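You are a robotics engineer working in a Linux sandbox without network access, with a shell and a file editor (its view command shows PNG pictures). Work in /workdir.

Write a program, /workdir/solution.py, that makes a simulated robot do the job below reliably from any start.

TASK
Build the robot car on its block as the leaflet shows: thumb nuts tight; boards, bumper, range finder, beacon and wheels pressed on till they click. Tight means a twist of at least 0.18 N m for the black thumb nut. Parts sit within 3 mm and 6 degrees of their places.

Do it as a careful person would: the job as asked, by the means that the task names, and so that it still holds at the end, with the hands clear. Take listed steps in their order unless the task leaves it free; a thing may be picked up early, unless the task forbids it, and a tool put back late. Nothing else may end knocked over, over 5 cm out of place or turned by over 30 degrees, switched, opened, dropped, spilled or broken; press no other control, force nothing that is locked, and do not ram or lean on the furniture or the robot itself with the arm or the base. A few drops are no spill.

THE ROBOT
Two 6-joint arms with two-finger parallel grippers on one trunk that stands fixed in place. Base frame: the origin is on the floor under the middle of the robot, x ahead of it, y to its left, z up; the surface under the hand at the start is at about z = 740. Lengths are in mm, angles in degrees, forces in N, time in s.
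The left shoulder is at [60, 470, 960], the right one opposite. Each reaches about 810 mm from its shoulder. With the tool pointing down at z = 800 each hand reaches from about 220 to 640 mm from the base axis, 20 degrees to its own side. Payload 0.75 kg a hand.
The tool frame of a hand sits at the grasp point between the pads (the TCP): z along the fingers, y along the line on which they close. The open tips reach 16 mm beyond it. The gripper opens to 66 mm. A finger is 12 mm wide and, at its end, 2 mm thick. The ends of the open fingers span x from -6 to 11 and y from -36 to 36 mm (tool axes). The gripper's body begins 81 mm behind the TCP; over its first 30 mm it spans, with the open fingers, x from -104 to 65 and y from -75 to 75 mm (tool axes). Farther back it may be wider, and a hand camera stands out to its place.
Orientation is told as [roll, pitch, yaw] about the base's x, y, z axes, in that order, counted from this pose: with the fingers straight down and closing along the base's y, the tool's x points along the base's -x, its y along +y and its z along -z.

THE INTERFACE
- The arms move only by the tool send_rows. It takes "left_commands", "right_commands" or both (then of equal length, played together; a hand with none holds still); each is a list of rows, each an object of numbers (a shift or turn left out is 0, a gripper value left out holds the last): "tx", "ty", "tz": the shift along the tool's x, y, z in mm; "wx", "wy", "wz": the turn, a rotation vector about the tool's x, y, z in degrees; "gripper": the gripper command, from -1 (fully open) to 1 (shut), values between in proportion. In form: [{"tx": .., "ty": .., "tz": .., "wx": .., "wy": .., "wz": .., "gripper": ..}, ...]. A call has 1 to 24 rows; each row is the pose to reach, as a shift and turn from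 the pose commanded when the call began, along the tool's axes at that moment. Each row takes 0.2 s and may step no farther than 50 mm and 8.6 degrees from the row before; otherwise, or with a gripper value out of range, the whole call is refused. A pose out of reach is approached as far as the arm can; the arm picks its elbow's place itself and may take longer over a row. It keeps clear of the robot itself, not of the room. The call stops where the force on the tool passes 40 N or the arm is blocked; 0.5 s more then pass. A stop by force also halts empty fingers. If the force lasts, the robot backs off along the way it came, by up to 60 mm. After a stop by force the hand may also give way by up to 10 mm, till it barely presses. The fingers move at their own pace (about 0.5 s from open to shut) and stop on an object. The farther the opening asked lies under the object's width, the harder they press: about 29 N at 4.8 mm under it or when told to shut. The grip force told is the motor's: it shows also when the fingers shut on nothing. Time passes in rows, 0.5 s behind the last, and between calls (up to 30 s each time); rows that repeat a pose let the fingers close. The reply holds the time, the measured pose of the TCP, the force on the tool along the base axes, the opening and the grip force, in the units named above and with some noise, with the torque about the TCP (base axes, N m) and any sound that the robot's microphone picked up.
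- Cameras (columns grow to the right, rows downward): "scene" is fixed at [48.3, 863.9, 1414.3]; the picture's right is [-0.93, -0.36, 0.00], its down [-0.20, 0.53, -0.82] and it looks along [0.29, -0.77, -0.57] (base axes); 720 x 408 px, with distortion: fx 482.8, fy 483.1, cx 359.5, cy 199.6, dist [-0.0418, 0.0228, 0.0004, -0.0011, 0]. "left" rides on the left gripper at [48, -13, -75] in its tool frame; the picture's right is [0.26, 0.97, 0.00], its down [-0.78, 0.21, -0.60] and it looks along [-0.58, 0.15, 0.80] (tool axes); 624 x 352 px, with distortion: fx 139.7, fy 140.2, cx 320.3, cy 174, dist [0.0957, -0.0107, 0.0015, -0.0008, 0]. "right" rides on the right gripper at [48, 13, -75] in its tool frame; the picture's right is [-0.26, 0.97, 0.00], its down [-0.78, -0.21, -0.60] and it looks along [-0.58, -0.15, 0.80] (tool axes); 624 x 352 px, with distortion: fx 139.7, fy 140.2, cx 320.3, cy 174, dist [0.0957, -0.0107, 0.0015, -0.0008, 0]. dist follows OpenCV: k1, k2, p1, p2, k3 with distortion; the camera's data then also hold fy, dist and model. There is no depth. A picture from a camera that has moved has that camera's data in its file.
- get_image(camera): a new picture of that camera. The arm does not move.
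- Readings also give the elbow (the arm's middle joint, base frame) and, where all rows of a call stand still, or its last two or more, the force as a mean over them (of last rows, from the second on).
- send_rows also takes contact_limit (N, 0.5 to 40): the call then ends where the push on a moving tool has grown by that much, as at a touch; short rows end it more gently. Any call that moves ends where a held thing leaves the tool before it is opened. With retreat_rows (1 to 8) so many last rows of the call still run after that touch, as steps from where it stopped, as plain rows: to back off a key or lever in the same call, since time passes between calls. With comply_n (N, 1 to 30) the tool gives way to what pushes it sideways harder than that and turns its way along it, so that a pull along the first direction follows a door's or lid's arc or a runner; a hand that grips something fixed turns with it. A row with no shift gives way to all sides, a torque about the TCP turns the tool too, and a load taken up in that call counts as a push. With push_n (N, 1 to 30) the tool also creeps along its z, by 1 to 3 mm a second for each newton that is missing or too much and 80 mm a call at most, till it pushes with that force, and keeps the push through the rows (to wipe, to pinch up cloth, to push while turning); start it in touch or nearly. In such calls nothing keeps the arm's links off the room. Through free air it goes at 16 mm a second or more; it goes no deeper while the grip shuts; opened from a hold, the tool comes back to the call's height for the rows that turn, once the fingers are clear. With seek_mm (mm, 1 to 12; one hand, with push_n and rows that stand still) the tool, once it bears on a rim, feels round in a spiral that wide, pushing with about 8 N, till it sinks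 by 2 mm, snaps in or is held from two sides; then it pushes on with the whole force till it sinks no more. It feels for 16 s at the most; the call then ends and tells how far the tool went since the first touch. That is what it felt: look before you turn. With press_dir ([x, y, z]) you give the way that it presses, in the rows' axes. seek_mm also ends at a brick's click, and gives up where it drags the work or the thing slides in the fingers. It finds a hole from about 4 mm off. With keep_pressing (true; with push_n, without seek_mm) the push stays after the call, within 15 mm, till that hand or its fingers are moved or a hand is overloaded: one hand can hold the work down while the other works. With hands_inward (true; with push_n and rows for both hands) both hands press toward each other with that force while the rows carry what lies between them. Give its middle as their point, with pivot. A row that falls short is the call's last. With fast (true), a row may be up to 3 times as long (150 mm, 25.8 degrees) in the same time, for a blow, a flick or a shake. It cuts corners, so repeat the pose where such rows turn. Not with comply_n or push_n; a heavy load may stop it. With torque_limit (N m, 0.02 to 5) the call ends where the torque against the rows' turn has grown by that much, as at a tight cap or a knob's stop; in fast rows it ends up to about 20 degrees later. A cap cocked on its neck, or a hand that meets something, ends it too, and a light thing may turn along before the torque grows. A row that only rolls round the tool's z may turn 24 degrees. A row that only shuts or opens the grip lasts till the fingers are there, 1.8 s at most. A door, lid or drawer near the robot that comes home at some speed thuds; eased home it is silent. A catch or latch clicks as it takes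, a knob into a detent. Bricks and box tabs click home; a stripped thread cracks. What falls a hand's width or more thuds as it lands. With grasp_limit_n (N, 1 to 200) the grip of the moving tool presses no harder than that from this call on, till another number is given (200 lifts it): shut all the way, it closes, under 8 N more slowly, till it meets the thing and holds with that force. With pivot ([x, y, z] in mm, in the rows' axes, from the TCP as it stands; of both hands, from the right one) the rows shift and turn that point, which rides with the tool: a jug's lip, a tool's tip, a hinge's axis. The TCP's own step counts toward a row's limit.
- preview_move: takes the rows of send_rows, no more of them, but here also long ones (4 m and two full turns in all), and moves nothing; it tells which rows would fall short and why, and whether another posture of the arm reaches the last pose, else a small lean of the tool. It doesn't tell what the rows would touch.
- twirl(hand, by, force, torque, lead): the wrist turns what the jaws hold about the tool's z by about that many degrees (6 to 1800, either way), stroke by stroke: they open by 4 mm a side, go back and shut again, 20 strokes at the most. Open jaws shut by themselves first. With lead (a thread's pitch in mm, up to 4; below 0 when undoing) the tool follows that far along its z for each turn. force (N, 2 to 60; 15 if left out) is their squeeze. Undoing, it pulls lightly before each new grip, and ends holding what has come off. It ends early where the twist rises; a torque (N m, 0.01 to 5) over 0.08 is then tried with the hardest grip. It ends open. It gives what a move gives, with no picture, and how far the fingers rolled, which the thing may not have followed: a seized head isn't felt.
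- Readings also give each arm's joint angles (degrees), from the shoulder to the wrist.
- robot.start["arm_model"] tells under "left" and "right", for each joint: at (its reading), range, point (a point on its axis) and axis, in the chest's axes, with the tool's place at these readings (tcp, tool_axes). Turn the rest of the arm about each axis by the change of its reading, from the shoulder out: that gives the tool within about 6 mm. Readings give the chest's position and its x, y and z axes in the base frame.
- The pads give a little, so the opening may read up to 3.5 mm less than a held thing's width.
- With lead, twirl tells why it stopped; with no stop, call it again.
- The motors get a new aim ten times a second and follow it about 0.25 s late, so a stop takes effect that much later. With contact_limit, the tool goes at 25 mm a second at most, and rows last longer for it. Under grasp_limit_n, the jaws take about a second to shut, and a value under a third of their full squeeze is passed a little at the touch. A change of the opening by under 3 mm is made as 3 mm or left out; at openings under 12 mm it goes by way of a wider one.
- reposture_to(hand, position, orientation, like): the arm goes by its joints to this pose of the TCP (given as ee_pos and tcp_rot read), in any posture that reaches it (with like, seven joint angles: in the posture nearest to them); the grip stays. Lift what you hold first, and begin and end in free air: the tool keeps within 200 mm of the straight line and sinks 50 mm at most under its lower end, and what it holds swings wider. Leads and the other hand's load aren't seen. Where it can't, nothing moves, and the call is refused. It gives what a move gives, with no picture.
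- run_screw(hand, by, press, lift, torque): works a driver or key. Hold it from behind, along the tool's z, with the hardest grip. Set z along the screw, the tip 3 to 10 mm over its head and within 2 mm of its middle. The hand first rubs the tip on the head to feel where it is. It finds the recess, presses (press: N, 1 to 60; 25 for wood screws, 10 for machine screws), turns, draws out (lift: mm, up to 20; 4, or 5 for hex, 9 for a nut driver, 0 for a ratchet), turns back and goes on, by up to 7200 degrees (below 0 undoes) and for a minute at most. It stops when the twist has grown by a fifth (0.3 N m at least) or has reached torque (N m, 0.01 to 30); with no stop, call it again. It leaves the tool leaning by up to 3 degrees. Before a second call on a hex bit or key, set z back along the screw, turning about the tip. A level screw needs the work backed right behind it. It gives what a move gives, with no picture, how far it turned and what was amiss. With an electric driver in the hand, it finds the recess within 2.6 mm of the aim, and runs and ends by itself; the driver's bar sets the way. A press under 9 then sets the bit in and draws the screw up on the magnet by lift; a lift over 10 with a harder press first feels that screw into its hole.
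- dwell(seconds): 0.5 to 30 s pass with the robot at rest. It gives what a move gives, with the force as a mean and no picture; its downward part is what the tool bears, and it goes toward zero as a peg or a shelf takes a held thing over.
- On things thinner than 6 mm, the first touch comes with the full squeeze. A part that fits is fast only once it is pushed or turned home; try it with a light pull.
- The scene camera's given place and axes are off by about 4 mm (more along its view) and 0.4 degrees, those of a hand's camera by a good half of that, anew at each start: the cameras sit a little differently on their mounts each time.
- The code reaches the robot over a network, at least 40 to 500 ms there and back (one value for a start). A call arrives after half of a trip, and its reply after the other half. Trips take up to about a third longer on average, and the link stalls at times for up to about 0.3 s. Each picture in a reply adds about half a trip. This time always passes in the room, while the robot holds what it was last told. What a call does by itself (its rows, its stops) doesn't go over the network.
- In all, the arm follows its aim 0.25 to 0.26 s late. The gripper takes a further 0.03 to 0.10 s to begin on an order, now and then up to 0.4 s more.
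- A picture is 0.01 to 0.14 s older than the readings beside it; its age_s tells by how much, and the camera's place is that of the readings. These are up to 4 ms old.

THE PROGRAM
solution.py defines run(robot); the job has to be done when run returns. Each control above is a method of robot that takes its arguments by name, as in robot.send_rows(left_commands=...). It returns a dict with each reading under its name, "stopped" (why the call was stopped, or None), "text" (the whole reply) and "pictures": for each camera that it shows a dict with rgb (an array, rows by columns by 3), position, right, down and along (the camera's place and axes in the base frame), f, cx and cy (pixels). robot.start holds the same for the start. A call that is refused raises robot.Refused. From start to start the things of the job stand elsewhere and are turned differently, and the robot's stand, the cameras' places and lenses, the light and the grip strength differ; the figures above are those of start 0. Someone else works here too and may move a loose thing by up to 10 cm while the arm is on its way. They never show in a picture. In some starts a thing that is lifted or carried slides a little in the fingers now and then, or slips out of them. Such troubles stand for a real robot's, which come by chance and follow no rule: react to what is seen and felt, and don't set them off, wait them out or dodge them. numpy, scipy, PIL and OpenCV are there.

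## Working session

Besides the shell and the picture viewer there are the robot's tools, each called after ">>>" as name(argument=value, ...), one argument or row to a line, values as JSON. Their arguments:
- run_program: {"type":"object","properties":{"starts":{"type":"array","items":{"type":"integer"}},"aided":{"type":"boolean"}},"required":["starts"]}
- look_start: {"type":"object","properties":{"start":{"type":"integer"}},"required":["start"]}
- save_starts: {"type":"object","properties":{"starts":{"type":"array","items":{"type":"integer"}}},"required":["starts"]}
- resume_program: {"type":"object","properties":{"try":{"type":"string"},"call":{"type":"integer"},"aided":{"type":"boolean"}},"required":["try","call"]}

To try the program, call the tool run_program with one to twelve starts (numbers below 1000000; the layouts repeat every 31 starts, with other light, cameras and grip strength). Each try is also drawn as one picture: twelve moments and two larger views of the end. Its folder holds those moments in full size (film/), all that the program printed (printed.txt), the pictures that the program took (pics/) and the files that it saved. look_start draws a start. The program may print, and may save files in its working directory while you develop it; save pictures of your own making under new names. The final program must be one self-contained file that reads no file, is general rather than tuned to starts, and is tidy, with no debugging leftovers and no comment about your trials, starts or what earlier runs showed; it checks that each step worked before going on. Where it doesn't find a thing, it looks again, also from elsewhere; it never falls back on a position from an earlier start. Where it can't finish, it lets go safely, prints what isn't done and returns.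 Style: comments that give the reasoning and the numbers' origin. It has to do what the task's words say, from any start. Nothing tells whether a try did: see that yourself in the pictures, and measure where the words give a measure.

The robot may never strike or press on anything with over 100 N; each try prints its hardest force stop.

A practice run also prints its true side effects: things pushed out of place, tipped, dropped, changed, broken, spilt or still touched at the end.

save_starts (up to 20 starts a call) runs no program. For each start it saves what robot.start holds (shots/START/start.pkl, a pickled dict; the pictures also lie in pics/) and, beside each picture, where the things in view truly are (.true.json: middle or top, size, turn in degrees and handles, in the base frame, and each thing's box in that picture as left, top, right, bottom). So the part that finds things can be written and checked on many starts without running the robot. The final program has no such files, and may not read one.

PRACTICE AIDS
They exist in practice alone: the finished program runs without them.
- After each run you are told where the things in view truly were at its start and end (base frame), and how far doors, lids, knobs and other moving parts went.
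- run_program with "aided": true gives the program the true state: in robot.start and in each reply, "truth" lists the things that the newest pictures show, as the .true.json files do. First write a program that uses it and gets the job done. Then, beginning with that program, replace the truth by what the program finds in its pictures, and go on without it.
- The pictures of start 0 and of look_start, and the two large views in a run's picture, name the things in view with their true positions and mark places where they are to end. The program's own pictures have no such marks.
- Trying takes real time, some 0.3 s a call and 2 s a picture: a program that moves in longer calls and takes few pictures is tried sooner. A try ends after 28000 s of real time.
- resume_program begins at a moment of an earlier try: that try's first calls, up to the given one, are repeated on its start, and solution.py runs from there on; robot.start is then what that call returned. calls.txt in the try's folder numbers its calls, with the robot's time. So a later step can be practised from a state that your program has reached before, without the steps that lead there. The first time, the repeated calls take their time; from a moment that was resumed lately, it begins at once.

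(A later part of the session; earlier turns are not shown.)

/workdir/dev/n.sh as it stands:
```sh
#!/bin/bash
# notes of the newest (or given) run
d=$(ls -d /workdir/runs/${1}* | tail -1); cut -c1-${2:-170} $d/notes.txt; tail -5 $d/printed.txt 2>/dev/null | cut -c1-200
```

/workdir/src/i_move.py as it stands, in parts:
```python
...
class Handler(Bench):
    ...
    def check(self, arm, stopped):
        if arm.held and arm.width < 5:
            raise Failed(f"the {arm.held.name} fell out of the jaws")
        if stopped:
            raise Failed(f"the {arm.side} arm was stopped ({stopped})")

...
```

View /workdir/tmp/a.png

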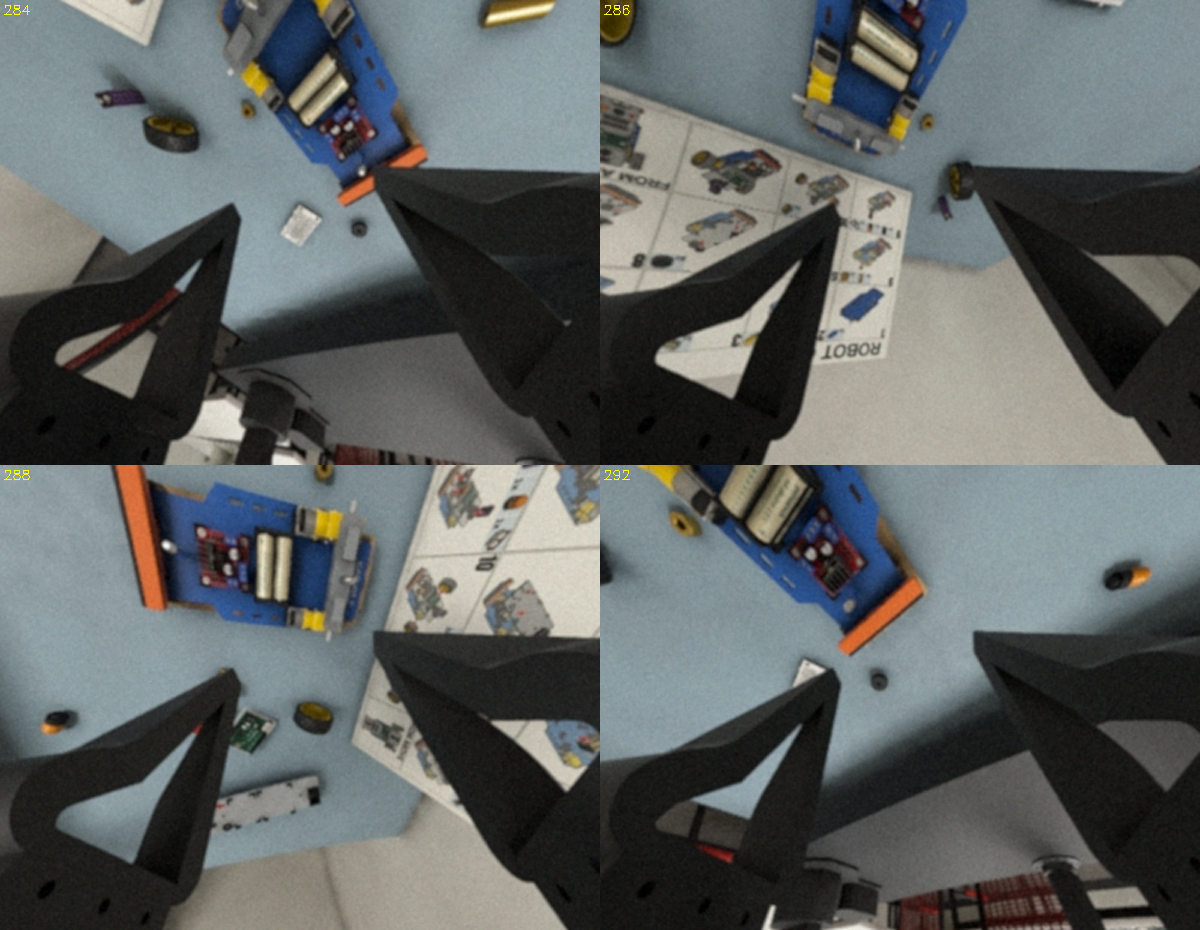

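```bash
cd /workdir && cat src/d_search.py src/c_vision.py
```

```text
# ----------------------------------------------------------------------------------------------
# Searching: where would a model explain colours in the pictures that nothing known explains?
# ----------------------------------------------------------------------------------------------

TABLE_TOP = 740.0
MAP_CORNER, MAP_SIZE = (100, -700), (850, 1400)      # the table and a little more
FARTHEST = 420.0        # mm from a camera; beyond it a small part covers too few pixels
ANY_COLOUR = 0.65       # the cost of a wrong colour on a part, which has print, shine and blurred detail


def tones(colour):
    """Brightness and two hues on a log scale, so that shade changes only the first."""
    c = np.log(np.maximum(colour, 0) + np.float32(12))
    return np.stack([(c[..., 0] + c[..., 1] + c[..., 2]) / 3, c[..., 0] - c[..., 1], c[..., 2] - c[..., 1]], -1)


def unlike(seen, model):
    """From 0 for the same tone toward 1. Strong hues vary more, and dark ones are noisier."""
    hue = 0.022 + 0.25 * np.maximum(np.hypot(model[..., 1], model[..., 2]) - 0.14, 0) + 1.5 * np.exp(-model[..., 0])
    d = seen - model
    far = ((d[..., 0] / 0.25) ** 2 + (d[..., 1] ** 2 + d[..., 2] ** 2) / hue ** 2) ** 2
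    return far / (far + 50)


def surface(solids, count):
    """About count points spread evenly over the outside: places, normals, colours, area of each."""
    triangles, normals, colours = [], [], []
    for solid in solids:
        hull = ConvexHull(solid.corners)
        triangles.append(solid.corners[hull.simplices])
        normals.append(hull.equations[:, :3])
        colours += [solid.colour] * len(hull.simplices)
    triangles, normals, colours = np.vstack(triangles), np.vstack(normals), np.array(colours)
    areas = np.linalg.norm(np.cross(*(triangles[:, 1:] - triangles[:, :1]).swapaxes(0, 1)), axis=1) / 2
    n = np.arange(4 * count) + 0.5
    which = np.searchsorted(np.cumsum(areas), n / len(n) * areas.sum())
    a, b = np.sqrt(n * 0.7548777 % 1), n * 0.5698403 % 1              # a low-discrepancy sequence
    points = np.einsum("nk,nkd->nd", np.c_[1 - a, a * (1 - b), a * b], triangles[which])
    outside = np.nonzero(distance(solids, points + 0.02 * normals[which]) > 0)[0]
    keep = outside[np.linspace(0, len(outside) - 1, min(count, len(outside))).astype(int)]
    return points[keep], normals[which[keep]], colours[which[keep]], areas.sum() * len(outside) / len(n) / len(keep)


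def distance(solids, points):
    """How far each point is outside the solids at least; below 0 inside."""
    beyond = np.vstack([s.normals for s in solids]) @ points.T - np.concatenate([s.offsets for s in solids])[:, None]
    return np.maximum.reduceat(beyond, np.cumsum([0] + [len(s.offsets) for s in solids[:-1]])).min(0)


class Evidence:
    """A view whose camera stays where it was, and how badly known things explain each pixel."""

    def __init__(self, view, known, hand):
        hidden = draw(view, hand, fine=1)[1] > 0
        self.view = copy.copy(view)
        self.view.camera = Node("camera", view.camera.world())
        self.view.usable = view.usable & (cv2.dilate(hidden.astype(np.uint8), np.ones((9, 9))) == 0)
        colour, nearness = draw(self.view, known, fine=1)[:2]
        bare = self.view.usable & np.all(colour == TABLE, 2) & (nearness > 1 / 300)
        if bare.sum() > 5000:                                  # the exposure differs between pictures
            self.view.image = view.image * np.float32(TABLE / np.median(view.image[bare], 0))
        self.tones = tones(cv2.GaussianBlur(self.view.image, (0, 0), 0.7))
        self.unexplained, self.nearness = np.zeros((2, HEIGHT, WIDTH), np.float32)
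        self.explain(known)

    def explain(self, known, window=(0, 0, WIDTH, HEIGHT)):
        left, top, right, bottom = window
        if right > left and bottom > top:
            colour, nearness = draw(self.view, known, window, 1)[:2]
            there = np.s_[top:bottom, left:right]
            self.unexplained[there] = unlike(self.tones[there], tones(soften(colour, 1, self.view.blur)))
            self.nearness[there] = np.where(self.view.usable[there], nearness, 1)

    def pixels(self, points):
        """For points in the camera's frame: their pixels' flat indices, and whether they show."""
        depth = np.maximum(points[..., 2], 1)
        u = (points[..., 0] / depth * FOCAL + (CENTRE[0] + 0.5)).clip(0, WIDTH - 1).astype(np.int32)
        v = (points[..., 1] / depth * FOCAL + (CENTRE[1] + 0.5)).clip(0, HEIGHT - 1).astype(np.int32)
        index = v * WIDTH + u
        return index, (self.nearness.take(index) * (depth - 8) < 1) & (depth > 20)


def showing(node, evidence):
    """The views that show a thing's middle, the nearest first."""
    views = [e.view for e in evidence if e.pixels(apply(inverse(e.view.camera.T), node.centre()))[1]]
    return sorted(views, key=lambda view: norm(view.camera.T[:3, 3] - node.centre()))


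def oddness(evidence, points):
    """How unexplained each point looks on the whole, over the pictures that show it."""
    total, weight = np.zeros((2, len(points)))
    for e in evidence:
        p = apply(inverse(e.view.camera.T), points)
        index, shows = e.pixels(p)
        away = np.linalg.norm(p, axis=1)
        w = shows * (away < FARTHEST) / away ** 2
        total, weight = total + w * e.unexplained.take(index), weight + w
    return total / (weight + 1e-9)


def scores(evidence, skin, poses, shifts):
    """For each pose and shift of a thing, how much better it explains its pixels (-1 to 1)."""
    points, normals, colours, area = skin
    palette, colour_of = np.unique(colours, axis=0, return_inverse=True)
    total, weight = np.zeros((2, len(poses), len(shifts)), np.float32)
    for e in evidence:
        eye = inverse(e.view.camera.T)
        moved = np.float32(shifts @ eye[:3, :3].T)
        centres = moved + apply(eye @ poses[0], points.mean(0))
        away = np.linalg.norm(centres, axis=1)
        near = np.nonzero((away < FARTHEST) & (centres[:, 2] > 0.2 * away))[0]
        if not len(near):
            continue
        toward = np.float32(-centres[near] / away[near, None] ** 3 * area * FOCAL ** 2)
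        seen, unexplained = e.tones.reshape(-1, 3), e.unexplained.ravel()
        gains = np.concatenate([unexplained - np.minimum(unlike(seen, tone), ANY_COLOUR)
                                for tone in tones(np.float32(0.88 * palette))])
        for k, T in enumerate(poses):
            up = normals @ T[2, :3] > -0.5
            M = eye @ T
            index, shows = e.pixels(moved[near, None] + np.float32(apply(M, points[up])))
            w = np.maximum(toward @ np.float32(M[:3, :3] @ normals[up].T), 0) * shows
            total[k, near] += (w * gains.take(index + colour_of.ravel()[up] * len(seen))).sum(1)
            weight[k, near] += w.sum(1)
    return total / (weight + area * len(points) * 0.03)      # a glimpse of a corner counts for little


def lattice(xs, ys, pitch):
    return grid(np.arange(xs[0], xs[1] + 0.1, pitch), np.arange(ys[0], ys[1] + 0.1, pitch), [0])


def relief(nodes):
    """How high things rise over the table, as a map with cells of 1 mm."""
    heights = np.zeros(MAP_SIZE, np.uint8)
    for corners in sorted((apply(n.world(), s.corners) for n in nodes for s in n.solids), key=lambda c: c[:, 2].max()):
        outline = cv2.convexHull(np.stack(on_map(corners)[::-1], 1))
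        cv2.fillConvexPoly(heights, outline, int(np.clip(corners[:, 2].max() - TABLE_TOP, 0, 255)))
    return heights


def on_map(points):
    return tuple(np.int32(points[..., k] - MAP_CORNER[k]).clip(0, MAP_SIZE[k] - 1) for k in (0, 1))


def search(evidence, skin, rests, yaws, shifts):
    """The best of these resting poses, turns and shifts, then of finer steps round it."""
    points = apply(rests[0], skin[0])
    middle = points.mean(0)
    shifts = shifts[oddness(evidence, shifts + middle) > 0.4]
    if not len(shifts):
        return -1.0, None
    # A thing has table round it; a patch of something large and unknown has not.
    ring = np.c_[circle(middle[:2], np.linalg.norm(points - middle, axis=1).max() + 10, 12), np.full(12, TABLE_TOP)]
    crowded = oddness(evidence, (shifts[:, None] + ring).reshape(-1, 3)).reshape(-1, 12).mean(1)
    poses = [flat(0, 0, 0, yaw) @ rest for rest in rests for yaw in yaws]
    for _ in range(2):
        table = scores(evidence, skin, [shifted(T, shifts[0]) for T in poses], shifts - shifts[0]) - 0.3 * crowded
        k, n = np.unravel_index(table.argmax(), table.shape)
        best, score, crowded = shifted(poses[k], shifts[n]), float(table[k, n]), np.ravel(crowded)[n % np.size(crowded)]
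        poses = [flat(0, 0, 0, yaw) @ poses[k] for yaw in ((-9, -6, -3, 0, 3, 6, 9) if len(yaws) > 1 else (0,))]
        shifts = shifts[n] + lattice((-6, 6), (-6, 6), 1.5)
    return score, best


# ----------------------------------------------------------------------------------------------
# Seeing: draw the models as the camera should see them, and move them till the edges agree.
# ----------------------------------------------------------------------------------------------

FOCAL, WIDTH, HEIGHT = 160.0, 640, 368      # the undistorted picture; it covers the whole lens
CENTRE = np.array([WIDTH - 1, HEIGHT - 1]) / 2
HALF_PROFILE = 3.0                          # px to each side of an edge: twice the worst blur
PROFILE_STEP = 0.5
EDGE_NOISE = 1.0                            # px; generous, as neighbouring points err together


class View:
    """One picture of a hand camera, undistorted and balanced, with the node of its camera."""

    def __init__(self, picture, camera, balance=(1, 1, 1), blur=1.1):
        lens = np.array([[picture["f"], 0, picture["cx"] - 0.3], [0, picture["fy"], picture["cy"] - 0.3], [0, 0, 1]])
        ideal = np.array([[FOCAL, 0, CENTRE[0]], [0, FOCAL, CENTRE[1]], [0, 0, 1]])
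        u, v = cv2.initUndistortRectifyMap(lens, np.array(picture["dist"], float), None, ideal,
                                           (WIDTH, HEIGHT), cv2.CV_32FC1)
        rgb = np.asarray(picture["rgb"], np.float32)
        self.image = cv2.remap(rgb, u, v, cv2.INTER_CUBIC, borderMode=cv2.BORDER_REPLICATE)
        self.image *= np.float32(balance)
        self.usable = (u > 1) & (v > 1) & (u < rgb.shape[1] - 2) & (v < rgb.shape[0] - 2)
        self.camera, self.blur = camera, blur

    def pixels(self, points):
        p = apply(inverse(self.camera.world()), points)
        return CENTRE + FOCAL * p[..., :2] / np.maximum(p[..., 2:], 1e-3)

    def on_level(self, pixels, z):
        """Where the rays through these pixels meet the level z."""
        T, n = self.camera.world(), (np.asarray(pixels, float) - CENTRE) / FOCAL
        rays = n @ T[:3, :2].T + T[:3, 2]
        return T[:3, 3] + rays * (z - T[2, 3]) / np.minimum(rays[..., 2:], -1e-3)

    def window(self, nodes, margin):
        """The part of the picture (left, top, right, bottom) that these nodes cover."""
        eye = inverse(self.camera.world())
        spans = [extent(apply(eye @ n.world(), n.corners)) for n in nodes]
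        spans = np.array([s for s in spans if s is not None]).reshape(-1, 4)
        if not len(spans):
            return 0, 0, 0, 0
        low = np.clip(spans[:, :2].min(0) - margin, 0, (WIDTH, HEIGHT))
        high = np.clip(spans[:, 2:].max(0) + margin, 0, (WIDTH, HEIGHT))
        return (*low.astype(int), *np.ceil(high).astype(int))


def extent(corners):
    """The pixel box of a convex set of points in the camera's frame; None if it is out of view."""
    near = 3.0
    ahead = corners[:, 2] > near
    if not ahead.any():
        return None
    if not ahead.all():
        a, b = corners[ahead][:, None], corners[~ahead][None]
        cut = a + (b - a) * ((near - a[..., 2:]) / (b[..., 2:] - a[..., 2:]))
        corners = np.vstack([corners[ahead], cut.reshape(-1, 3)])
    p = CENTRE + FOCAL * corners[:, :2] / corners[:, 2:]
    low, high = p.min(0), p.max(0)
    if high[0] < 0 or high[1] < 0 or low[0] > WIDTH or low[1] > HEIGHT:
        return None
    return low[0], low[1], high[0], high[1]


def draw(view, nodes, window=(0, 0, WIDTH, HEIGHT), fine=2):
    """Render nodes: colour, 1 / depth and the number of the solid, at fine x fine per pixel.

    Along a ray, 1 / depth of a plane is linear in the pixel. A convex solid is hit where the last
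    face that the ray enters is nearer than the first that it leaves.
    """
    left, top, right, bottom = window
    xs = ((left - 0.5 + (np.arange((right - left) * fine) + 0.5) / fine - CENTRE[0]) / FOCAL).astype(np.float32)
    ys = ((top - 0.5 + (np.arange((bottom - top) * fine) + 0.5) / fine - CENTRE[1]) / FOCAL).astype(np.float32)
    nearness = np.zeros((len(ys), len(xs)), np.float32)
    face = np.zeros(nearness.shape, np.int32)
    colours, solid_of, owners = [np.float32([WALL])], [[-1]], []
    count, eye = 1, inverse(view.camera.world())
    for node in nodes:
        W = node.world()
        M = eye @ W
        for solid in node.solids:
            owners.append((node, solid))
            span = extent(apply(M, solid.corners))
            if span is None:
                continue
            u0, v0, u1, v1 = (int(min(max((s - o + 0.5) * fine + pad, 0), n)) for s, o, pad, n in
                              zip(span, (left, top) * 2, (-1, -1, 2, 2), (len(xs), len(ys)) * 2))
            normals = solid.normals @ M[:3, :3].T
            offsets = solid.offsets + normals @ M[:3, 3]
            front = offsets < 0
            if u1 <= u0 or v1 <= v0 or not front.any():
                continue
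            k = (normals / np.where(np.abs(offsets) < 1e-6, 1e-6, offsets)[:, None]).astype(np.float32)
            across = k[:, :1] * xs[u0:u1]
            down = k[:, 1:2] * ys[v0:v1] + k[:, 2:]
            entering = across[front][:, None, :] + down[front][:, :, None]
            enter = entering.min(0)
            leave = (across[~front][:, None, :] + down[~front][:, :, None]).max(0)
            hit = enter > np.maximum(leave, nearness[v0:v1, u0:u1], out=leave)
            shade = 0.72 + 0.28 * (solid.normals[front] @ W[2, :3])     # the light comes from above
            first = np.full(enter.shape, count, np.int32)
            for i in range(1, len(entering)):
                np.copyto(first, count + i, where=entering[i] == enter)
            np.copyto(nearness[v0:v1, u0:u1], enter, where=hit)
            np.copyto(face[v0:v1, u0:u1], first, where=hit)
            colours.append(np.float32(shade[:, None] * solid.colour))
            solid_of.append([len(owners) - 1] * len(shade))
            count += len(shade)
    return np.vstack(colours).take(face, 0), nearness, np.concatenate(solid_of).take(face), owners


def soften(colour, fine, blur):
    small = cv2.resize(colour, None, fx=1 / fine, fy=1 / fine, interpolation=cv2.INTER_AREA)
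    return cv2.GaussianBlur(small, (0, 0), blur, borderType=cv2.BORDER_REPLICATE)


def profiles(image, pixels, normals, half):
    """The colours on short lines across edges, each averaged over 2 px along its edge."""
    line = np.arange(-half, half + 0.01, PROFILE_STEP)
    at = pixels[:, None] + normals[:, None] * line[:, None]
    along = (normals[:, ::-1] * (1, -1))[:, None]
    return sum(cv2.remap(image, np.float32(at + side * along), None, cv2.INTER_LINEAR,
                         borderMode=cv2.BORDER_REPLICATE) for side in (-0.8, 0, 0.8)) / 3


class Edges:
    """Points on the drawn edges of the wanted nodes, and how well the picture matches each of
    them at every shift across the edge, up to reach pixels."""

    def __init__(self, view, nodes, wanted, reach):
        self.view, self.count = view, 0
        left, top, right, bottom = window = view.window(wanted, HALF_PROFILE + 3)
        if right - left < 8 or bottom - top < 8:
            return
        colour, nearness, number, owners = draw(view, nodes, window)
        drawn = soften(colour, 2, view.blur)
        rank = np.array([nodes.index(n) for n, _ in owners] + [-1])
        is_wanted = np.array([n in wanted for n, _ in owners] + [False])

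        # An edge belongs to the nearer solid; where two touch, to the node that is listed later.
        grey = colour @ np.float32([1.0, 1.3, 0.7])
        found = []
        for dv, du in ((0, 1), (1, 0)):
            v, u = np.nonzero(np.abs(grey[dv:, du:] - grey[:len(grey) - dv, :grey.shape[1] - du]) > 12)
            a, b = number[v, u], number[v + dv, u + du]
            second = nearness[v + dv, u + du] > nearness[v, u] * (1 + 0.02 * np.sign(rank[a] - rank[b]))
            own = np.where(second, b, a)
            near = np.where(second, nearness[v + dv, u + du], nearness[v, u])
            found.append(np.c_[(u + du / 2) / 2 - 0.25, (v + dv / 2) / 2 - 0.25, near, own][is_wanted[own]])
        found = np.vstack(found)

        # Keep the clearest straight piece of edge in each cell of 3 px.
        gx, gy = (cv2.Sobel(drawn, cv2.CV_32F, *d, scale=1 / 8) for d in ((1, 0), (0, 1)))
        u, v = np.round(found[:, :2]).astype(int).T
        xx, xy, yy = (cv2.blur((p * q) @ np.ones(3, np.float32), (3, 3))[v, u]
                      for p, q in ((gx, gx), (gx, gy), (gy, gy)))
        clear = np.hypot(xx - yy, 2 * xy)
        usable = cv2.erode(view.usable.astype(np.uint8), np.ones((7, 7)))[v + top, u + left] > 0
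        keep = np.nonzero(usable & (clear > 0.6 * (xx + yy)) & (clear > 25))[0]
        keep = keep[np.argsort(-clear[keep])]
        keep = keep[np.unique(u[keep] // 3 * 1000 + v[keep] // 3, return_index=True)[1]]
        if not len(keep):
            return
        angle = 0.5 * np.arctan2(2 * xy, xx - yy)[keep]
        self.normals, local = np.c_[np.cos(angle), np.sin(angle)], found[keep, :2]
        self.pixels, self.count = local + (left, top), len(keep)
        self.solids = [owners[int(i)][1] for i in found[keep, 3]]
        self.nodes, self.owner = nodes, rank[found[keep, 3].astype(int)]
        rays = np.c_[(self.pixels - CENTRE) / FOCAL, np.ones(len(keep))]
        depth, T = 1 / found[keep, 2:3], view.camera.world()
        self.points = apply(T, rays * depth)
        # How many pixels a point's picture moves across its edge per mm, along the room's axes.
        self.slopes = np.c_[self.normals, -(self.normals * rays[:, :2]).sum(1)] * FOCAL / depth @ T[:3, :3].T

        # Correlation ignores light and shade; contrast and hue have to be of the right kind, too.
        model = profiles(drawn, local, self.normals, HALF_PROFILE)
        seen = profiles(view.image, self.pixels, self.normals, HALF_PROFILE + reach)
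        seen = np.lib.stride_tricks.sliding_window_view(seen, model.shape[1], 1)
        model_mean, seen_mean = model.mean(1), seen.mean(3)
        model, seen = model - model_mean[:, None], seen - seen_mean[..., None]
        model_size = np.sqrt((model ** 2).sum((1, 2)))[:, None] + 1e-3
        seen_size = np.sqrt(np.einsum("nscl,nscl->ns", seen, seen)) + 1e-3
        self.correlation = np.einsum("nlc,nscl->ns", model, seen) / model_size / seen_size
        tint = np.log((seen_mean + 12).clip(1) / (model_mean[:, None] + 12))
        light = tint.mean(2)
        shade = np.clip(np.median(light), -0.7, 0.2)                  # the hand shades what is near it
        self.score = (np.clip((self.correlation - 0.5) / 0.5, 0, 1) ** 2
                      * np.exp(-0.5 * ((np.log(seen_size / model_size) - light) / 0.9) ** 2
                               - 0.5 * ((light - shade) / 0.7) ** 2 - 0.5 * tint.var(2) / 0.2 ** 2))
        self.strength = np.minimum(model_size[:, 0] / (model_mean.mean(1) + 12), 2.0)
        self.shifts = np.arange(-reach, reach + 0.01, PROFILE_STEP)

        # The three best peaks of each point, placed between the samples by a parabola.
        before, mid, after = self.correlation[:, :-2], self.correlation[:, 1:-1], self.correlation[:, 2:]
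        height = np.where((mid >= before) & (mid > after), self.score[:, 1:-1], 0)
        place = self.shifts[1:-1] + PROFILE_STEP * 0.5 * (after - before) / np.maximum(2 * mid - before - after, 1e-6)
        best = np.argsort(-height, 1)[:, :3]
        self.peak_shift = np.take_along_axis(place, best, 1).clip(-reach, reach)
        self.peak_score = np.take_along_axis(height, best, 1)

    def jacobian(self, free):
        """Pixels across each edge per mm and degree of the free nodes' own six steps."""
        J = np.zeros((self.count, 6 * len(free)))
        for i, node in enumerate(free):
            moves = np.array([node in n.chain() for n in self.nodes], float)[self.owner]
            moves -= node in self.view.camera.chain()
            W = node.world()
            slopes, arms = self.slopes @ W[:3, :3], apply(inverse(W), self.points)
            J[:, 6 * i:6 * i + 6] = np.c_[slopes, np.cross(arms, slopes) * np.pi / 180] * moves[:, None]
        return J

    def of(self, node):
        return self.owner == self.nodes.index(node)

    def targets(self, predicted, width):
        """For each point the peak that best suits the predicted shift, and its weight."""
        weights = self.peak_score / (1 + ((self.peak_shift - predicted[:, None]) / width) ** 2) ** 2
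        best = weights.argmax(1)[:, None]
        return np.take_along_axis(self.peak_shift, best, 1)[:, 0], np.take_along_axis(weights, best, 1)[:, 0]


def fit(views, nodes, free, wanted, reaches=(6, 3)):
    """Move the free nodes till the edges of the wanted ones lie on those of the pictures.

    The free nodes are left with their new covariance. Returns for each wanted node how well its
    edge points were found where they belong (0 to 1) and how many there are.
    """
    prior = np.linalg.inv(block_diag(*(node.covariance for node in free)))
    for reach in reaches:
        sets = [e for e in (Edges(view, nodes, wanted, reach) for view in views) if e.count]
        jacobians = [e.jacobian(free) for e in sets]
        offset = np.concatenate([step_of(inverse(node.expected) @ node.T) for node in free])
        move = np.zeros(len(prior))
        for width in np.geomspace(reach * 0.7, max(reach * 0.15, 0.6), 7):
            H, g = prior.copy(), -prior @ offset
            for edges, J in zip(sets, jacobians):
                shift, weight = edges.targets(J @ move, width)
                weight = weight / EDGE_NOISE ** 2
                H += J.T @ (J * weight[:, None])
                g += J.T @ (weight * shift)
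            move = np.linalg.solve(H, g)
        for i, node in enumerate(free):
            node.T = node.T @ step(move[6 * i:6 * i + 6])
    covariance = np.linalg.inv(H)
    for i, node in enumerate(free):
        node.covariance = covariance[6 * i:6 * i + 6, 6 * i:6 * i + 6]
    agreement = {}
    for node in wanted:
        found, strength = np.hstack([np.array([e.targets(J @ move, 1.5)[1], e.strength])[:, e.of(node)]
                                     for e, J in zip(sets, jacobians)] + [np.zeros((2, 0))])
        agreement[node] = (found @ strength / (strength.sum() + 1e-9), len(found))
    return agreement


def snap(view, nodes, wanted, node, steps, reach, odds=1.0):
    """Try the node at each of these six-steps from where it is and move it to the best one."""
    edges = Edges(view, nodes, wanted, reach)
    if not edges.count:
        return
    some = np.arange(0, edges.count, 1 + edges.count // 400)
    shifts = steps @ edges.jacobian([node])[some].T
    index = np.round((shifts + reach) / PROFILE_STEP).astype(int).clip(-1, len(edges.shifts))
    total = np.pad(edges.score, ((0, 0), (0, 1)))[some, index].mean(1) * odds
    node.T = node.T @ step(steps[total.argmax()])


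def rather(view, nodes, node, other):
    """Compare pixel by pixel, for details too small to have edges: above 0 if the picture is more
    like the node as it is, below 0 if it is more like the node at the other pose."""
    left, top, right, bottom = window = view.window([node], 8)
    drawn = []
    for node.T in (other, node.T):
        drawn.append(soften(draw(view, nodes, window)[0], 2, view.blur).sum(2))
    seen, mean, change = view.image[top:bottom, left:right].sum(2), (drawn[0] + drawn[1]) / 2, drawn[1] - drawn[0]
    light = cv2.GaussianBlur(seen, (0, 0), 4) / cv2.GaussianBlur(mean, (0, 0), 4)
    return float(((seen / light - mean) * change).sum())
```

```bash
cd /workdir && cat src/b_models.py
```

```text
# ----------------------------------------------------------------------------------------------
# The kit. Sizes are measured from close pictures of the parts; colours are as they appear beside
# the table's top when that is balanced to TABLE. Each part is drawn as it sits in the car, whose
# frame has x toward the rear, y across and z up from the chassis; the origin is under its middle.
# ----------------------------------------------------------------------------------------------

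TABLE, WALL, PAPER, WOOD = (150, 168, 176), (185, 183, 175), (235, 233, 222), (195, 160, 110)
BLUE, BLACK, DARK = (62, 118, 195), (52, 52, 52), (42, 42, 42)
YELLOW, RIM, BRASS, ORANGE, AMBER = (222, 190, 28), (135, 110, 18), (147, 127, 68), (226, 112, 48), (215, 138, 45)
WHITE, LIGHT, GREY, STEEL = (225, 225, 220), (195, 195, 193), (146, 146, 148), (155, 150, 140)
RED, GREEN, PURPLE, CREAM = (165, 48, 48), (52, 76, 62), (88, 72, 100), (195, 186, 155)
SIDES = (-1, 1)


def mirrored(half):
    return half + [(x, -y) for x, y in half]


def bay(front, rear, side, leg, heights):
    """Four corner guides, 2 mm thick, round the space front..rear by -side..side."""
    return [wall for x, out in ((front, -1), (rear, 1)) for s in SIDES for wall in (
        box((x, x + 2 * out), (s * (side + 2), s * (side - leg)), heights, BLACK),
        box((x + 2 * out, x - leg * out), (s * side, s * (side + 2)), heights, BLACK))]


def chassis_model():
    end, narrow, wide, under = P(113), P(40), P(54.9), (P(-2.3), 0)
    neck, hip, rump, corner = P(-45), P(92), P(104), P(5.9)
    solids = [prism(mirrored([(-end, narrow - corner), (corner - end, narrow), (end - corner, narrow),
                              (end, narrow - corner)]), under, BLUE),
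              prism(mirrored([(P(-56.9), narrow), (neck, wide), (hip, wide), (rump, narrow)]), under, BLUE)]
    solids += bay(P(-110), P(-94), P(20.9), P(5.5), (0, P(5.1)))         # bumper
    solids += bay(P(-63.5), P(-18.5), P(22.4), P(7.5), (0, P(5.6)))  # driver board
    solids += bay(P(-11.6), P(21.5), P(29.9), P(8.5), (0, P(9)))       # cell pack
    nose, tail, inner, outer, high = P(24.2), P(91), P(31.9), P(51.9), (0, P(7.8))
    rails, slot, pitch, lane = ((P(44), P(51.9)), (P(71), P(89))), P(-28.5), P(20), P(45.5)
    for s in SIDES:                                                  # motor bays and slots
        solids += [box(xs, (s * inner, s * outer), high, BLACK) for xs in ((nose - 2, nose), (tail, tail + 2))]
        solids += [box(xs, (s * a, s * b), high, BLACK) for xs in rails
                   for a, b in ((inner - 2, inner), (outer, outer + 2))]
        solids += [box((slot + k * pitch - 5.5, slot + k * pitch + 5.5), (s * (lane - 1.5), s * (lane + 1.5)),
                       (0, 0.05), (120, 135, 145)) for k in range(3)]
    return solids


def stud_model():
    """Only the threaded ends can be seen well: the polished shanks mirror the chassis."""
    radius, ends = P(3.1), (P(44), P(57))
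    return [rod((s * 75, 0), radius, ends, LIGHT) for s in SIDES]


def block_model():
    floor, top, half, side, end, inner, outer = P(-43.7), P(-36.6), P(51.8), P(44.6), P(127.3), P(87), P(116.6)
    return [box((-end, end), (-half, half), (floor, top), WOOD)] + [
        box((s * inner, s * outer), (-side, side), (top, -3), WOOD) for s in SIDES]


def deck_model():
    top = P(4.6)
    solids = [prism(rounded((-114.5, 114.5), (-43, 43), P(6.1)), (0, top), LIGHT)]
    high = (top, P(9.7))
    solids += bay(P(-111.6), P(-93.5), P(15), P(5.5), high)          # range finder
    solids += bay(P(-58.6), P(-12.8), P(38.9), P(8.5), high)           # breadboard
    solids += bay(P(-3.9), P(58.6), P(39.8), P(8.6), high)               # controller board
    front, rear, side, tall = P(91.8), P(111), P(14.1), (top, P(22.7))   # battery pocket
    solids += [box(xs, (-side - 2, side + 2), tall, BLACK) for xs in ((front - 2, front), (rear, rear + 2))]
    solids += [box((front, rear), (s * side, s * (side + 2)), tall, BLACK) for s in SIDES]
    solids += [box((front, rear), (-side, side), (top, top + 0.05), (70, 70, 70))]      # its floor is in the shade
    centre = (P(-74.6), P(-30))                                      # beacon ring
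    inner, outer = circle(centre, P(6.6), 10), circle(centre, P(8.9), 10)
    solids += [prism([inner[k - 1], inner[k], outer[k - 1], outer[k]], high, BLACK) for k in range(10)]
    paint, y, barb, head, shaft = (top, top + 0.05), P(28.4), P(-74.1), P(9), P(3.1)
    solids += [prism([(P(-82.9), y), (barb, y - head), (barb, y + head)], paint, (215, 45, 40)),
               box((barb, P(-67.1)), (y - shaft, y + shaft), paint, (215, 45, 40))]
    return solids + [rod((s * 75, 0), 3.5, paint, (95, 90, 85)) for s in SIDES]


def stand_model():
    """The wooden H that the deck comes on, in the deck's frame."""
    return [box(xs, (-half, half), (-20, 0), WOOD) for xs, half in (((-74, -58), 25.5), ((-58, 45), 10), ((45, 61), 25.5))]


def motor_model(s):
    """s is the side of the car that it goes on; the long end of its shaft points there."""
    half, neck, can, cap, flats, strap = P(9.1), P(-4.6), P(-15.4), P(-25.6), P(8.5), P(9.2)

    def barrel(xs, radius, colour):
        return prism(np.clip(circle((0, 11), radius), (-flats, 0), (flats, 23)), xs, colour, 0)

    low, high, r = P(7.8), P(14.1), P(9.5)
    return [prism(rounded((neck, P(32.3)), (0, P(21.6)), 2.5), (-half, half), YELLOW, 1),
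            barrel((can, neck), P(10.3), YELLOW), barrel((cap, can), r, STEEL), barrel((P(-30.6), cap), r, DARK),
            box((P(-32.2), can), (-strap, strap), (low, high), (165, 165, 160)),
            rod((P(20.9), 11), 2.7, (s * P(-14), s * P(21.6)), WHITE, 1, 10)]


def clamp_model():
    half, under, top, block_end = P(11.2), 5, P(10), P(31)
    tab, inner, outer = P(5.9), P(16.1), P(39.9)
    return [prism(rounded((-half, half), (-51, 51), P(6.2)), (under, top), GREY),
            box((-half, half), (-block_end, block_end), (0, under), GREY),
            rod((0, 0), P(3.5), (top, top + 0.05), DARK)] + [
        box((-tab, tab), (s * inner, s * outer), (top, 18), (162, 162, 164)) for s in SIDES]


def cells_model():
    half, end, inside, apart, radius, top = P(14.8), P(28.9), P(24.5), P(8), P(7.3), P(29.6)
    return ([box((-half, half), (s * inside, s * end), (0, top), DARK) for s in SIDES]
            + [rod((s * apart, z), radius, (-inside, inside), CREAM, 1, 12) for z in (7.5, 22.4) for s in SIDES]
            + [box((-1.5, 1.5), (-inside, inside), (0, P(27.6)), DARK),
               box((-half, half), (-inside, inside), (P(12.1), P(19)), DARK)])


def driver_model():
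    half, top, high, blue, sink, caps = P(21.6), P(5.9), P(15.7), (62, 98, 165), P(11), P(14.7)
    sides, inner, outer, ring, radius = (P(1.6), P(12.1)), P(13.1), P(20.3), P(18.5), P(4.1)
    tips, spine, peak, paint = P(-21.2), P(-10.9), P(29.5), (top, top + 0.05)
    fins = [((tips, spine), (y - 0.55, y + 0.55)) for y in np.linspace(-sink, sink, 6)] + [((spine, P(-7.3)), (-sink, sink))]
    diodes, near, far = (P(-13.9), P(1)), P(14.9), P(18.7)
    return ([box((-half, half), (-half, half), (0, top - 1.5), (200, 190, 175)),
             box((-half, half), (-half, half), (top - 1.5, top), (140, 44, 44)),
             box((P(14), P(20.7)), (P(-14.5), P(1.4)), (top, high), blue)]
            + [box(xs, ys, zs, colour) for xs, ys in fins
               for zs, colour in (((top, peak - 0.05), (50, 42, 42)), ((peak - 0.05, peak), (105, 100, 95)))]
            + [rod(centre, radius, zs, colour, sides=10) for centre in ((P(3.5), P(-6.2)), (P(9.4), P(6.6)))
               for zs, colour in (((top, caps - 0.05), (85, 50, 50)), ((caps - 0.05, caps), (205, 203, 195)))]
            + [box(sides, (s * inner, s * outer), (top, high), blue) for s in SIDES]
            + [box(diodes, (s * near, s * far), paint, (70, 42, 42)) for s in SIDES]
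            + [rod((a * ring, b * ring), 2.6, paint, (150, 140, 130), sides=8) for a in SIDES for b in SIDES])


def bumper_model():
    half, under, end, strip = P(6.7), P(6.6), P(49.9), P(48.5)
    return [prism(rounded((-half, half), (-end, end), 2), (under, P(19.8)), ORANGE),
            box((P(-10.8), -half), (-strip, strip), (P(7.6), P(18.7)), BLACK),
            box((-7, 7), (-20, 20), (0, under), ORANGE)]


def spacer_model(length):
    return [rod((0, 0), P(7.8), (0, length), BRASS), rod((0, 0), P(3.4), (length, length + 0.05), (70, 55, 25))]


def nut_model():
    under, top = P(5.2), P(14.9)
    return [rod((0, 0), P(12.7), (under, top), BLACK, sides=20), rod((0, 0), 7, (0, under), BLACK),
            rod((0, 0), 3, (top, top + 0.05), (15, 15, 15))]


def controller_model():
    half, end, tray, top, header = P(30.3), P(38.9), 8, 9.6, P(17.7)
    x, y, r = P(11.4), P(7.6), P(7)
    return [box((-half, half), (-end, end), (0, tray), WHITE),
            box((P(-27), P(27.1)), (P(-35.9), P(36)), (tray, top), GREEN),
            box((P(-25.7), P(-23)), (P(-15.7), P(32.2)), (top, header), DARK),
            box((P(23.4), P(26)), (P(-6), P(32)), (top, header), DARK),
            box((P(-18.9), P(-7)), (P(-40), P(-23.9)), (top, P(20.4)), LIGHT),
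            box((P(10.2), P(20.7)), (P(-36), P(-27.1)), (top, P(19.2)), DARK),
            box((P(0.2), P(9.8)), (P(23.6), P(34)), (top, 12), STEEL),
            rod((P(14.3), P(-11)), 3.2, (top, 15), WHITE, sides=10),
            rod((P(13.1), P(-18.4)), 3.2, (top, 15), WHITE, sides=10),
            box((P(-3.7), P(0)), (P(-25), P(-14.1)), (top, 13), STEEL),
            prism([(x - r, y), (x + r, y), (x, y - r), (x, y + r)], (top, top + 1.5), (70, 70, 72))]


def breadboard_model():
    half, end, top, field, outer, hole_x, hole_y = P(22), P(38), P(9.9), P(29.1), P(19.3), P(16), P(33.3)
    paint, nub, nubs = (top, top + 0.05), P(20.3), (0, P(7))
    return ([box((-half, half), (-end, end), (0, top), WHITE),
             box((-2, 2), (-end - 1.5, -end), nubs, WHITE),
             box((-outer, outer), (-field, field), paint, (200, 200, 195)),
             box((-1.2, 1.2), (-field, field), (top, top + 0.1), (120, 120, 116))]
            + [box((-half - 1.5, -half), (s * nub - 2, s * nub + 2), nubs, WHITE) for s in SIDES]
            + [rod((a * hole_x, b * hole_y), 2.3, paint, (110, 108, 102), sides=8) for a in SIDES for b in SIDES])


def battery_model():
    half, end, top = P(8.5), P(13), P(46.1)
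    return [prism(rounded((-half, half), (-end, end), 2), (0, top), PURPLE),
            box((1.2 - half, half - 1.2), (1.2 - end, end - 1.2), (top, top + 0.05), BLACK)] + [
        rod((0, s * 6.4), 3.3, (top, top + 2), STEEL, sides=8) for s in SIDES]


def finder_model():
    foot, sole, back, board, half, plate = P(13.8), P(6.3), P(9.5), P(3.5), P(22.2), P(11.9)
    eye, level, radius, mesh, front = P(9.6), P(18.6), P(7.3), P(5.5), P(-8.9)
    return [box((back - 16, back), (-foot, foot), (0, sole), WHITE),
            box((board + 1.6, back), (-plate, plate), (sole, P(23.2)), WHITE),
            box((board, board + 1.6), (-half, half), (P(8.8), P(26.9)), (130, 48, 46))] + [
        solid for s in SIDES for solid in (rod((s * eye, level), radius, (front, board), (175, 175, 172), 0, 12),
                                           rod((s * eye, level), mesh, (front - 0.05, front), BLACK, 0, 12))]


def beacon_model():
    plug, base, radius, top = P(4.8), P(13.4), P(8.1), P(31.6)
    return [rod((0, 0), P(5.9), (0, plug), BLACK), rod((0, 0), P(8.9), (plug, base), BLACK),
            turned([(radius, base), (radius, top - 7), (0.85 * radius, top - 3.3), (0.5 * radius, top - 0.8),
                    (0.1, top)], AMBER)]


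def wheel_model():
    """About its axle."""
    half, shoulder, tread, wall, rim = P(12.7), P(10), P(32.5), P(29.7), P(25.7)
    return [turned([(wall, -half), (tread, -shoulder), (tread, shoulder), (wall, half)], (50, 49, 49), 1, 24),
            rod((0, 0), rim, (-half - 0.05, half + 0.05), RIM, 1, 24)]


def leaflet_model():
    """An A3 card, from the middle of its lower edge; it leans back by 30 degrees."""
    return [prism([(0, 0), (2, 0), (150.5, 257), (148.5, 257)], (-210, 210), PAPER, 1)]


def finger_model(s):
    """In the tool's axes, from the inner face of its tip; s is its side. The wedge comes first."""
    tip, waist, root, grey = 16, P(-32.4), P(-55.2), (62, 62, 62)
    back, front, thick = P(-2.5), P(7.8), P(0.6)
    back_waist, front_waist, inner_waist, outer_waist = P(-20), P(17.1), P(4.9), P(23.5)
    back_root, inner_root, outer_root = P(-28), P(7.2), P(26.9)
    at_waist = [(x, s * y, waist) for x in (back_waist, front_waist) for y in (inner_waist, outer_waist)]
    knuckle = circle((P(16.7), P(-49.4)), P(9.6), 12)
    return [Solid([(x, s * y, tip) for x in (back, front) for y in (0, thick)] + at_waist, grey),
            Solid(at_waist + [(x, s * y, root) for x in (back_root, 15) for y in (inner_root, outer_root)], grey),
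            prism(knuckle, (s * inner_root, s * outer_root), grey, 1),
            box((P(-19.5), P(18)), (s * P(7.7), s * P(27.2)), (-82, root), grey)]
```

```bash
cd /workdir && for d in runs/04[0-9]_start*; do if [ -f $d/notes.txt ]; then echo "$(basename $d): legs $(grep -c '^leg' $d/notes.txt) slid $(grep -c '^SLID' $d/notes.txt) | $(grep -E '^TROUBLE|^DONE|^FAILED' $d/notes.txt | sed 's/TROUBLE the //; s/ of the jaws//' | uniq | cut -c1-40 | tr '\n' ';' | cut -c1-260)"; fi; done
```

```text
040_start0: legs 0 slid 0 | 
041_start0: legs 0 slid 0 | 
042_start0: legs 1 slid 0 | 
043_start0: legs 6 slid 0 | 
044_start1: legs 13 slid 1 | FAILED the jaws missed the front nut;
044_start3: legs 8 slid 1 | left arm was stopped (out of reach);
044_start4: legs 3 slid 0 | 
044_start5: legs 12 slid 1 | cell pack isn't where it was;
045_start1: legs 24 slid 1 | DONE;
045_start3: legs 24 slid 0 | left motor isn't where it was;DONE;
045_start4: legs 27 slid 0 | cell pack isn't where it was;TROUBLE no grip on the cell pack has roo;cell pack doesn't go in;left arm was stopped (out of reach);DONE;
045_start5: legs 25 slid 0 | TROUBLE no grip on the left motor has ro;left motor isn't where it was;right arm was stopped (stopped in row 2 ;right arm was stopped (stopped in row 6 ;right arm was stopped (stopped in row 4 ;left arm was stopped (stopped in row 11 ;
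046_start2: legs 17 slid 2 | right arm was stopped (out of reach);TROUBLE no grip on the beacon has room;FAILED the beacon couldn't be fitted;
046_start6: legs 1 slid 0 | TROUBLE no grip on the right motor has r;FAILED the right motor couldn't be fitte;
046_start7: legs 15 slid 2 | jaws missed the front nut;front nut didn't get tight;FAILED the front nut isn't tight;
046_start8: legs 14 slid 5 | right motor isn't where it was;jaws didn't get the deck;right arm was stopped (out of reach);deck fell out;deck can't be found;FAILED the deck couldn't be fitted;
047_start2: legs 25 slid 1 | right motor isn't where it was;controller board doesn't go in;left wheel fell out;DONE;
047_start6: legs 10 slid 0 | right motor has slid too far in the jaws;right motor isn't where it was;right motor has slid too far in the jaws;FAILED the right motor couldn't be fitte;
047_start7: legs 27 slid 0 | cell pack isn't where it was;long spacer fell out;DONE;
047_start8: legs 22 slid 1 | DONE;
048_start0: legs 21 slid 1 | DONE;
048_start5: legs 23 slid 0 | DONE;
048_start6: legs 8 slid 0 | bumper doesn't show where it should be i;TROUBLE no hand has the reach and the ro;FAILED the bumper couldn't be fitted ;
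048_start9: legs 25 slid 1 | short spacer isn't where it was;DONE;
049_start10: legs 25 slid 0 | left motor isn't where it was;rear nut didn't get tight;controller board fell out;DONE;
049_start11: legs 10 slid 0 | driver board fell out;long spacer fell out;long spacer isn't where it was;TROUBLE no hand has the reach and the ro;FAILED the long spacer couldn't be fitte;
049_start12: legs 26 slid 3 | driver board doesn't go in;DONE;
049_start6: legs 25 slid 3 | DONE;
```

```bash
cd /workdir && dev/n.sh 049_start10 190 | grep -v "^  #\|^peck\|^glance\|^find\|^press\|^gripping\|^width" | awk '/leg left motor/{f=1} f' | cut -c1-150 | grep -v "^[0-9]* None" | head -120
```

```text
leg left motor left 14.85 False lean [24, 24] [ 4.  0. 14.] slant 0 
there? left motor 0.00 else 0.67 0.31 78.78 10.92
TROUBLE the left motor isn't where it was
seek left motor 1.00 0.49 [674. 131. 751.] -0.01
seek askew 0.46 [674. 131. 749.] -1.38
seek left motor 1.00 0.22 [788.  84. 751.] -0.00
seek left motor 0.85 0.21 [674. 126. 756.] -0.00
seek askew 0.28 [676. 127. 755.] -5.99
seek left motor 0.85 0.19 [674. 130. 756.] 0.00
seek left motor 0.85 0.23 [674. 127. 756.] -0.01
seek askew 0.27 [676. 125. 754.] -3.85
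seek left motor 0.85 0.48 [673. 124. 751.] -0.01
seek askew 0.44 [675. 124. 748.] -2.88
leg left motor left 9.99 True lean [48, 48] [-20.    0.   13.5] slant 0 
there? left motor 0.58 else 0.43 0.57 0.11 0.03
lowered -0.48
placed left motor 0.37 else 0.36 0.04 1.29
== checkpoint 81 left motor
leg right motor right 4.92 True lean [24, 24] [ 4.  0. 14.] slant 0 
there? right motor 0.47 else 0.63 0.47 0.05 0.03
lowered 0.25
placed right motor 0.48 else 0.48 0.11 0.12
== checkpoint 103 right motor
leg cell pack left 7.94 True lean [48, 48] [ 0.  0. 17.] slant 0 
there? cell pack 0.73 else 0.53 0.74 0.05 0.13
lowered 0.43
placed cell pack 0.58 else 0.64 0.12 0.09
== checkpoint 123 cell pack
leg motor clamp right 11.79 True lean [48, 48] [0. 0. 7.] slant 6 
there? motor clamp 0.55 else 0.45 0.56 0.02 0.01
lowered 0.94
placed motor clamp 0.42 else 0.22 -0.11 0.74
== checkpoint 144 motor clamp
leg bumper left 10.52 False lean [24, 24] [-2.  0. 13.] slant 0 
there? bumper 0.56 else 0.78 0.57 0.09 0.01
leg bumper right 5.19 True lean [24, 24] [ -2. -12.  13.] slant 0 
there? bumper 0.71 else 0.70 0.71 0.02 0.01
travel right -2.84 [327.  28. 790.] [411. -69. 829.]
placed bumper 0.49 else 0.49 -0.03 1.20
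== checkpoint 190 bumper
leg driver board left 8.89 True lean [42, 42] [0.  0.  5.5] slant 0 
there? driver board 0.17 else 0.34 0.10 6.19 9.00
placed driver board 0.27 else 0.27 -0.01 0.35
== checkpoint 212 driver board
leg long spacer left 6.02 True lean [36, 36] [ 0.  0. 28.] slant 0 
there? long spacer 0.51 else 0.72 0.51 0.05 0.00
travel left -2.71 [602.  39. 800.] [434. -50. 895.]
lowered 0.92
placed long spacer 0.39 else 0.36 -0.09 0.00
== checkpoint 241 long spacer
leg short spacer right 6.20 True lean [30, 30] [0.  0.  7.5] slant 0 
there? short spacer 0.76 else 0.68 0.75 0.05 0.00
lowered 0.60
placed short spacer 0.63 else 0.48 0.02 0.00
== checkpoint 261 short spacer
leg deck right 5.95 True lean [0, 0] [-102.55  -13.2     7.7 ] slant 0 
there? deck 0.73 else 0.67 0.72 0.03 0.02
hole -75 [-75.55  -0.46   6.75]
hole 75 [73.98 -0.2   9.34]
placed deck 0.74 else 0.74 -0.36 0.02
== checkpoint 286 deck
leg front nut right 6.82 True lean [36, 36] [ 0.  0. 10.] slant 0 
there? front nut 0.72 else 0.74 0.73 0.05 0.00
lowered 5.27
placed front nut 0.63 else 0.74 -0.05 0.00
stroke right 0.00 -164 -464 5.95
243.18 None 0.95 24.40 [0.08] [1.01 0.53 1.02]
twists [ 0.    0.    0.    0.03 -0.01  0.07  0.38  0.4 ]
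placed front nut 0.52 else 0.55 -0.04 0.00
== checkpoint 385 front nut
leg rear nut right 5.46 True lean [36, 36] [ 0.  0. 10.] slant 0 
there? rear nut 0.62 else 0.66 0.62 0.02 0.00
lowered 5.24
placed rear nut 0.58 else 0.64 0.01 0.00
stroke right 42.00 -328 -368 6.00
40 stopped in row 11 (right hand): the torque grew by the amount asked; t 2.44 24.60 [nan] [-0.72 -0.24 -0.12]
twists [ 0.    0.    0.07  0.02  0.04  0.02  0.02  0.02  0.01  0.   -0.02  0.   -0.01  0.02 -0.02  0.05  0.03 -0.02  0.01  0.04  0.02  0.02  0.01  0.0
TROUBLE the rear nut didn't get tight
stroke right 42.00 -328 -368 0.00
twists [0.   0.   0.19 0.34 0.36]
placed rear nut 0.66 else 0.62 -0.12 0.00
== checkpoint 635 rear nut
leg controller board right 7.66 True lean [24, 24] [  0. -20.   6.] slant 0 
there? controller board 0.60 else 0.62 0.60 0.02 0.01
TROUBLE the controller board fell out of the jaws
seek controller board 1.00 0.67 [ 525. -309.  750.] -0.13
seek askew 0.67 [ 525. -309.  750.] -1.01
seek controller board 1.00 0.31 [ 526. -289.  750.] -0.06
seek askew 0.31 [ 526. -287.  747.] -5.09
seek controller board 1.00 0.15 [ 527. -322.  750.] 0.02
seek controller board 0.85 0.23 [ 524. -309.  749.] -0.02
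seek askew 0.24 [ 524. -308.  747.] -5.68
leg controller board right 7.63 True lean [24, 24] [  0. -20.   6.] slant 0 
there? controller board 0.58 else 0.61 0.59 0.02 0.03
placed controller board 0.59 else 0.60 -0.08 0.67
== checkpoint 683 controller board
leg breadboard right 17.32 False lean [6, 6] [0. 0. 7.] slant 6 
there? breadboard 0.55 else 0.76 0.54 0.01 0.04
FLIP -85.87
leg breadboard right 16.69 False lean [6, 6] [0. 0. 7.] slant 6 
there? breadboard 0.59 else 0.75 0.58 0.02 0.01
votes 134.79
leg breadboard right 7.33 True lean [30, 30] [  0. -12.   7.] slant 0 
there? breadboard 0.57 else 0.63 0.57 0.03 0.01
votes 190.55
placed breadboard 0.57 else 0.64 0.04 0.26
== checkpoint 723 breadboard
leg battery left 10.42 False lean [6, 6] [ 0.  0. 32.] slant 0 
there? battery 0.51 else 0.47 0.51 0.01 0.29
leg battery right 6.82 True lean [48, 48] [ 0.  0. 32.] slant 0 
there? battery 0.61 else 0.51 0.60 0.03 0.82
lowered 0.14
placed battery 0.62 else 0.65 0.01 0.45
== checkpoint 761 battery
leg beacon right 5.69 True lean [36, 54] [ 0.  0. 20.] slant 0 
there? beacon 0.52 else 0.70 0.49 0.14 1.03
placed beacon 0.66 else 0.68 0.11 0.00
== checkpoint 783 beacon
leg range finder right 10.20 False lean [36, 54] [ 2.   0.  18.2] slant 0 
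there? range finder 0.41 else 0.59 0.40 0.02 0.05
```

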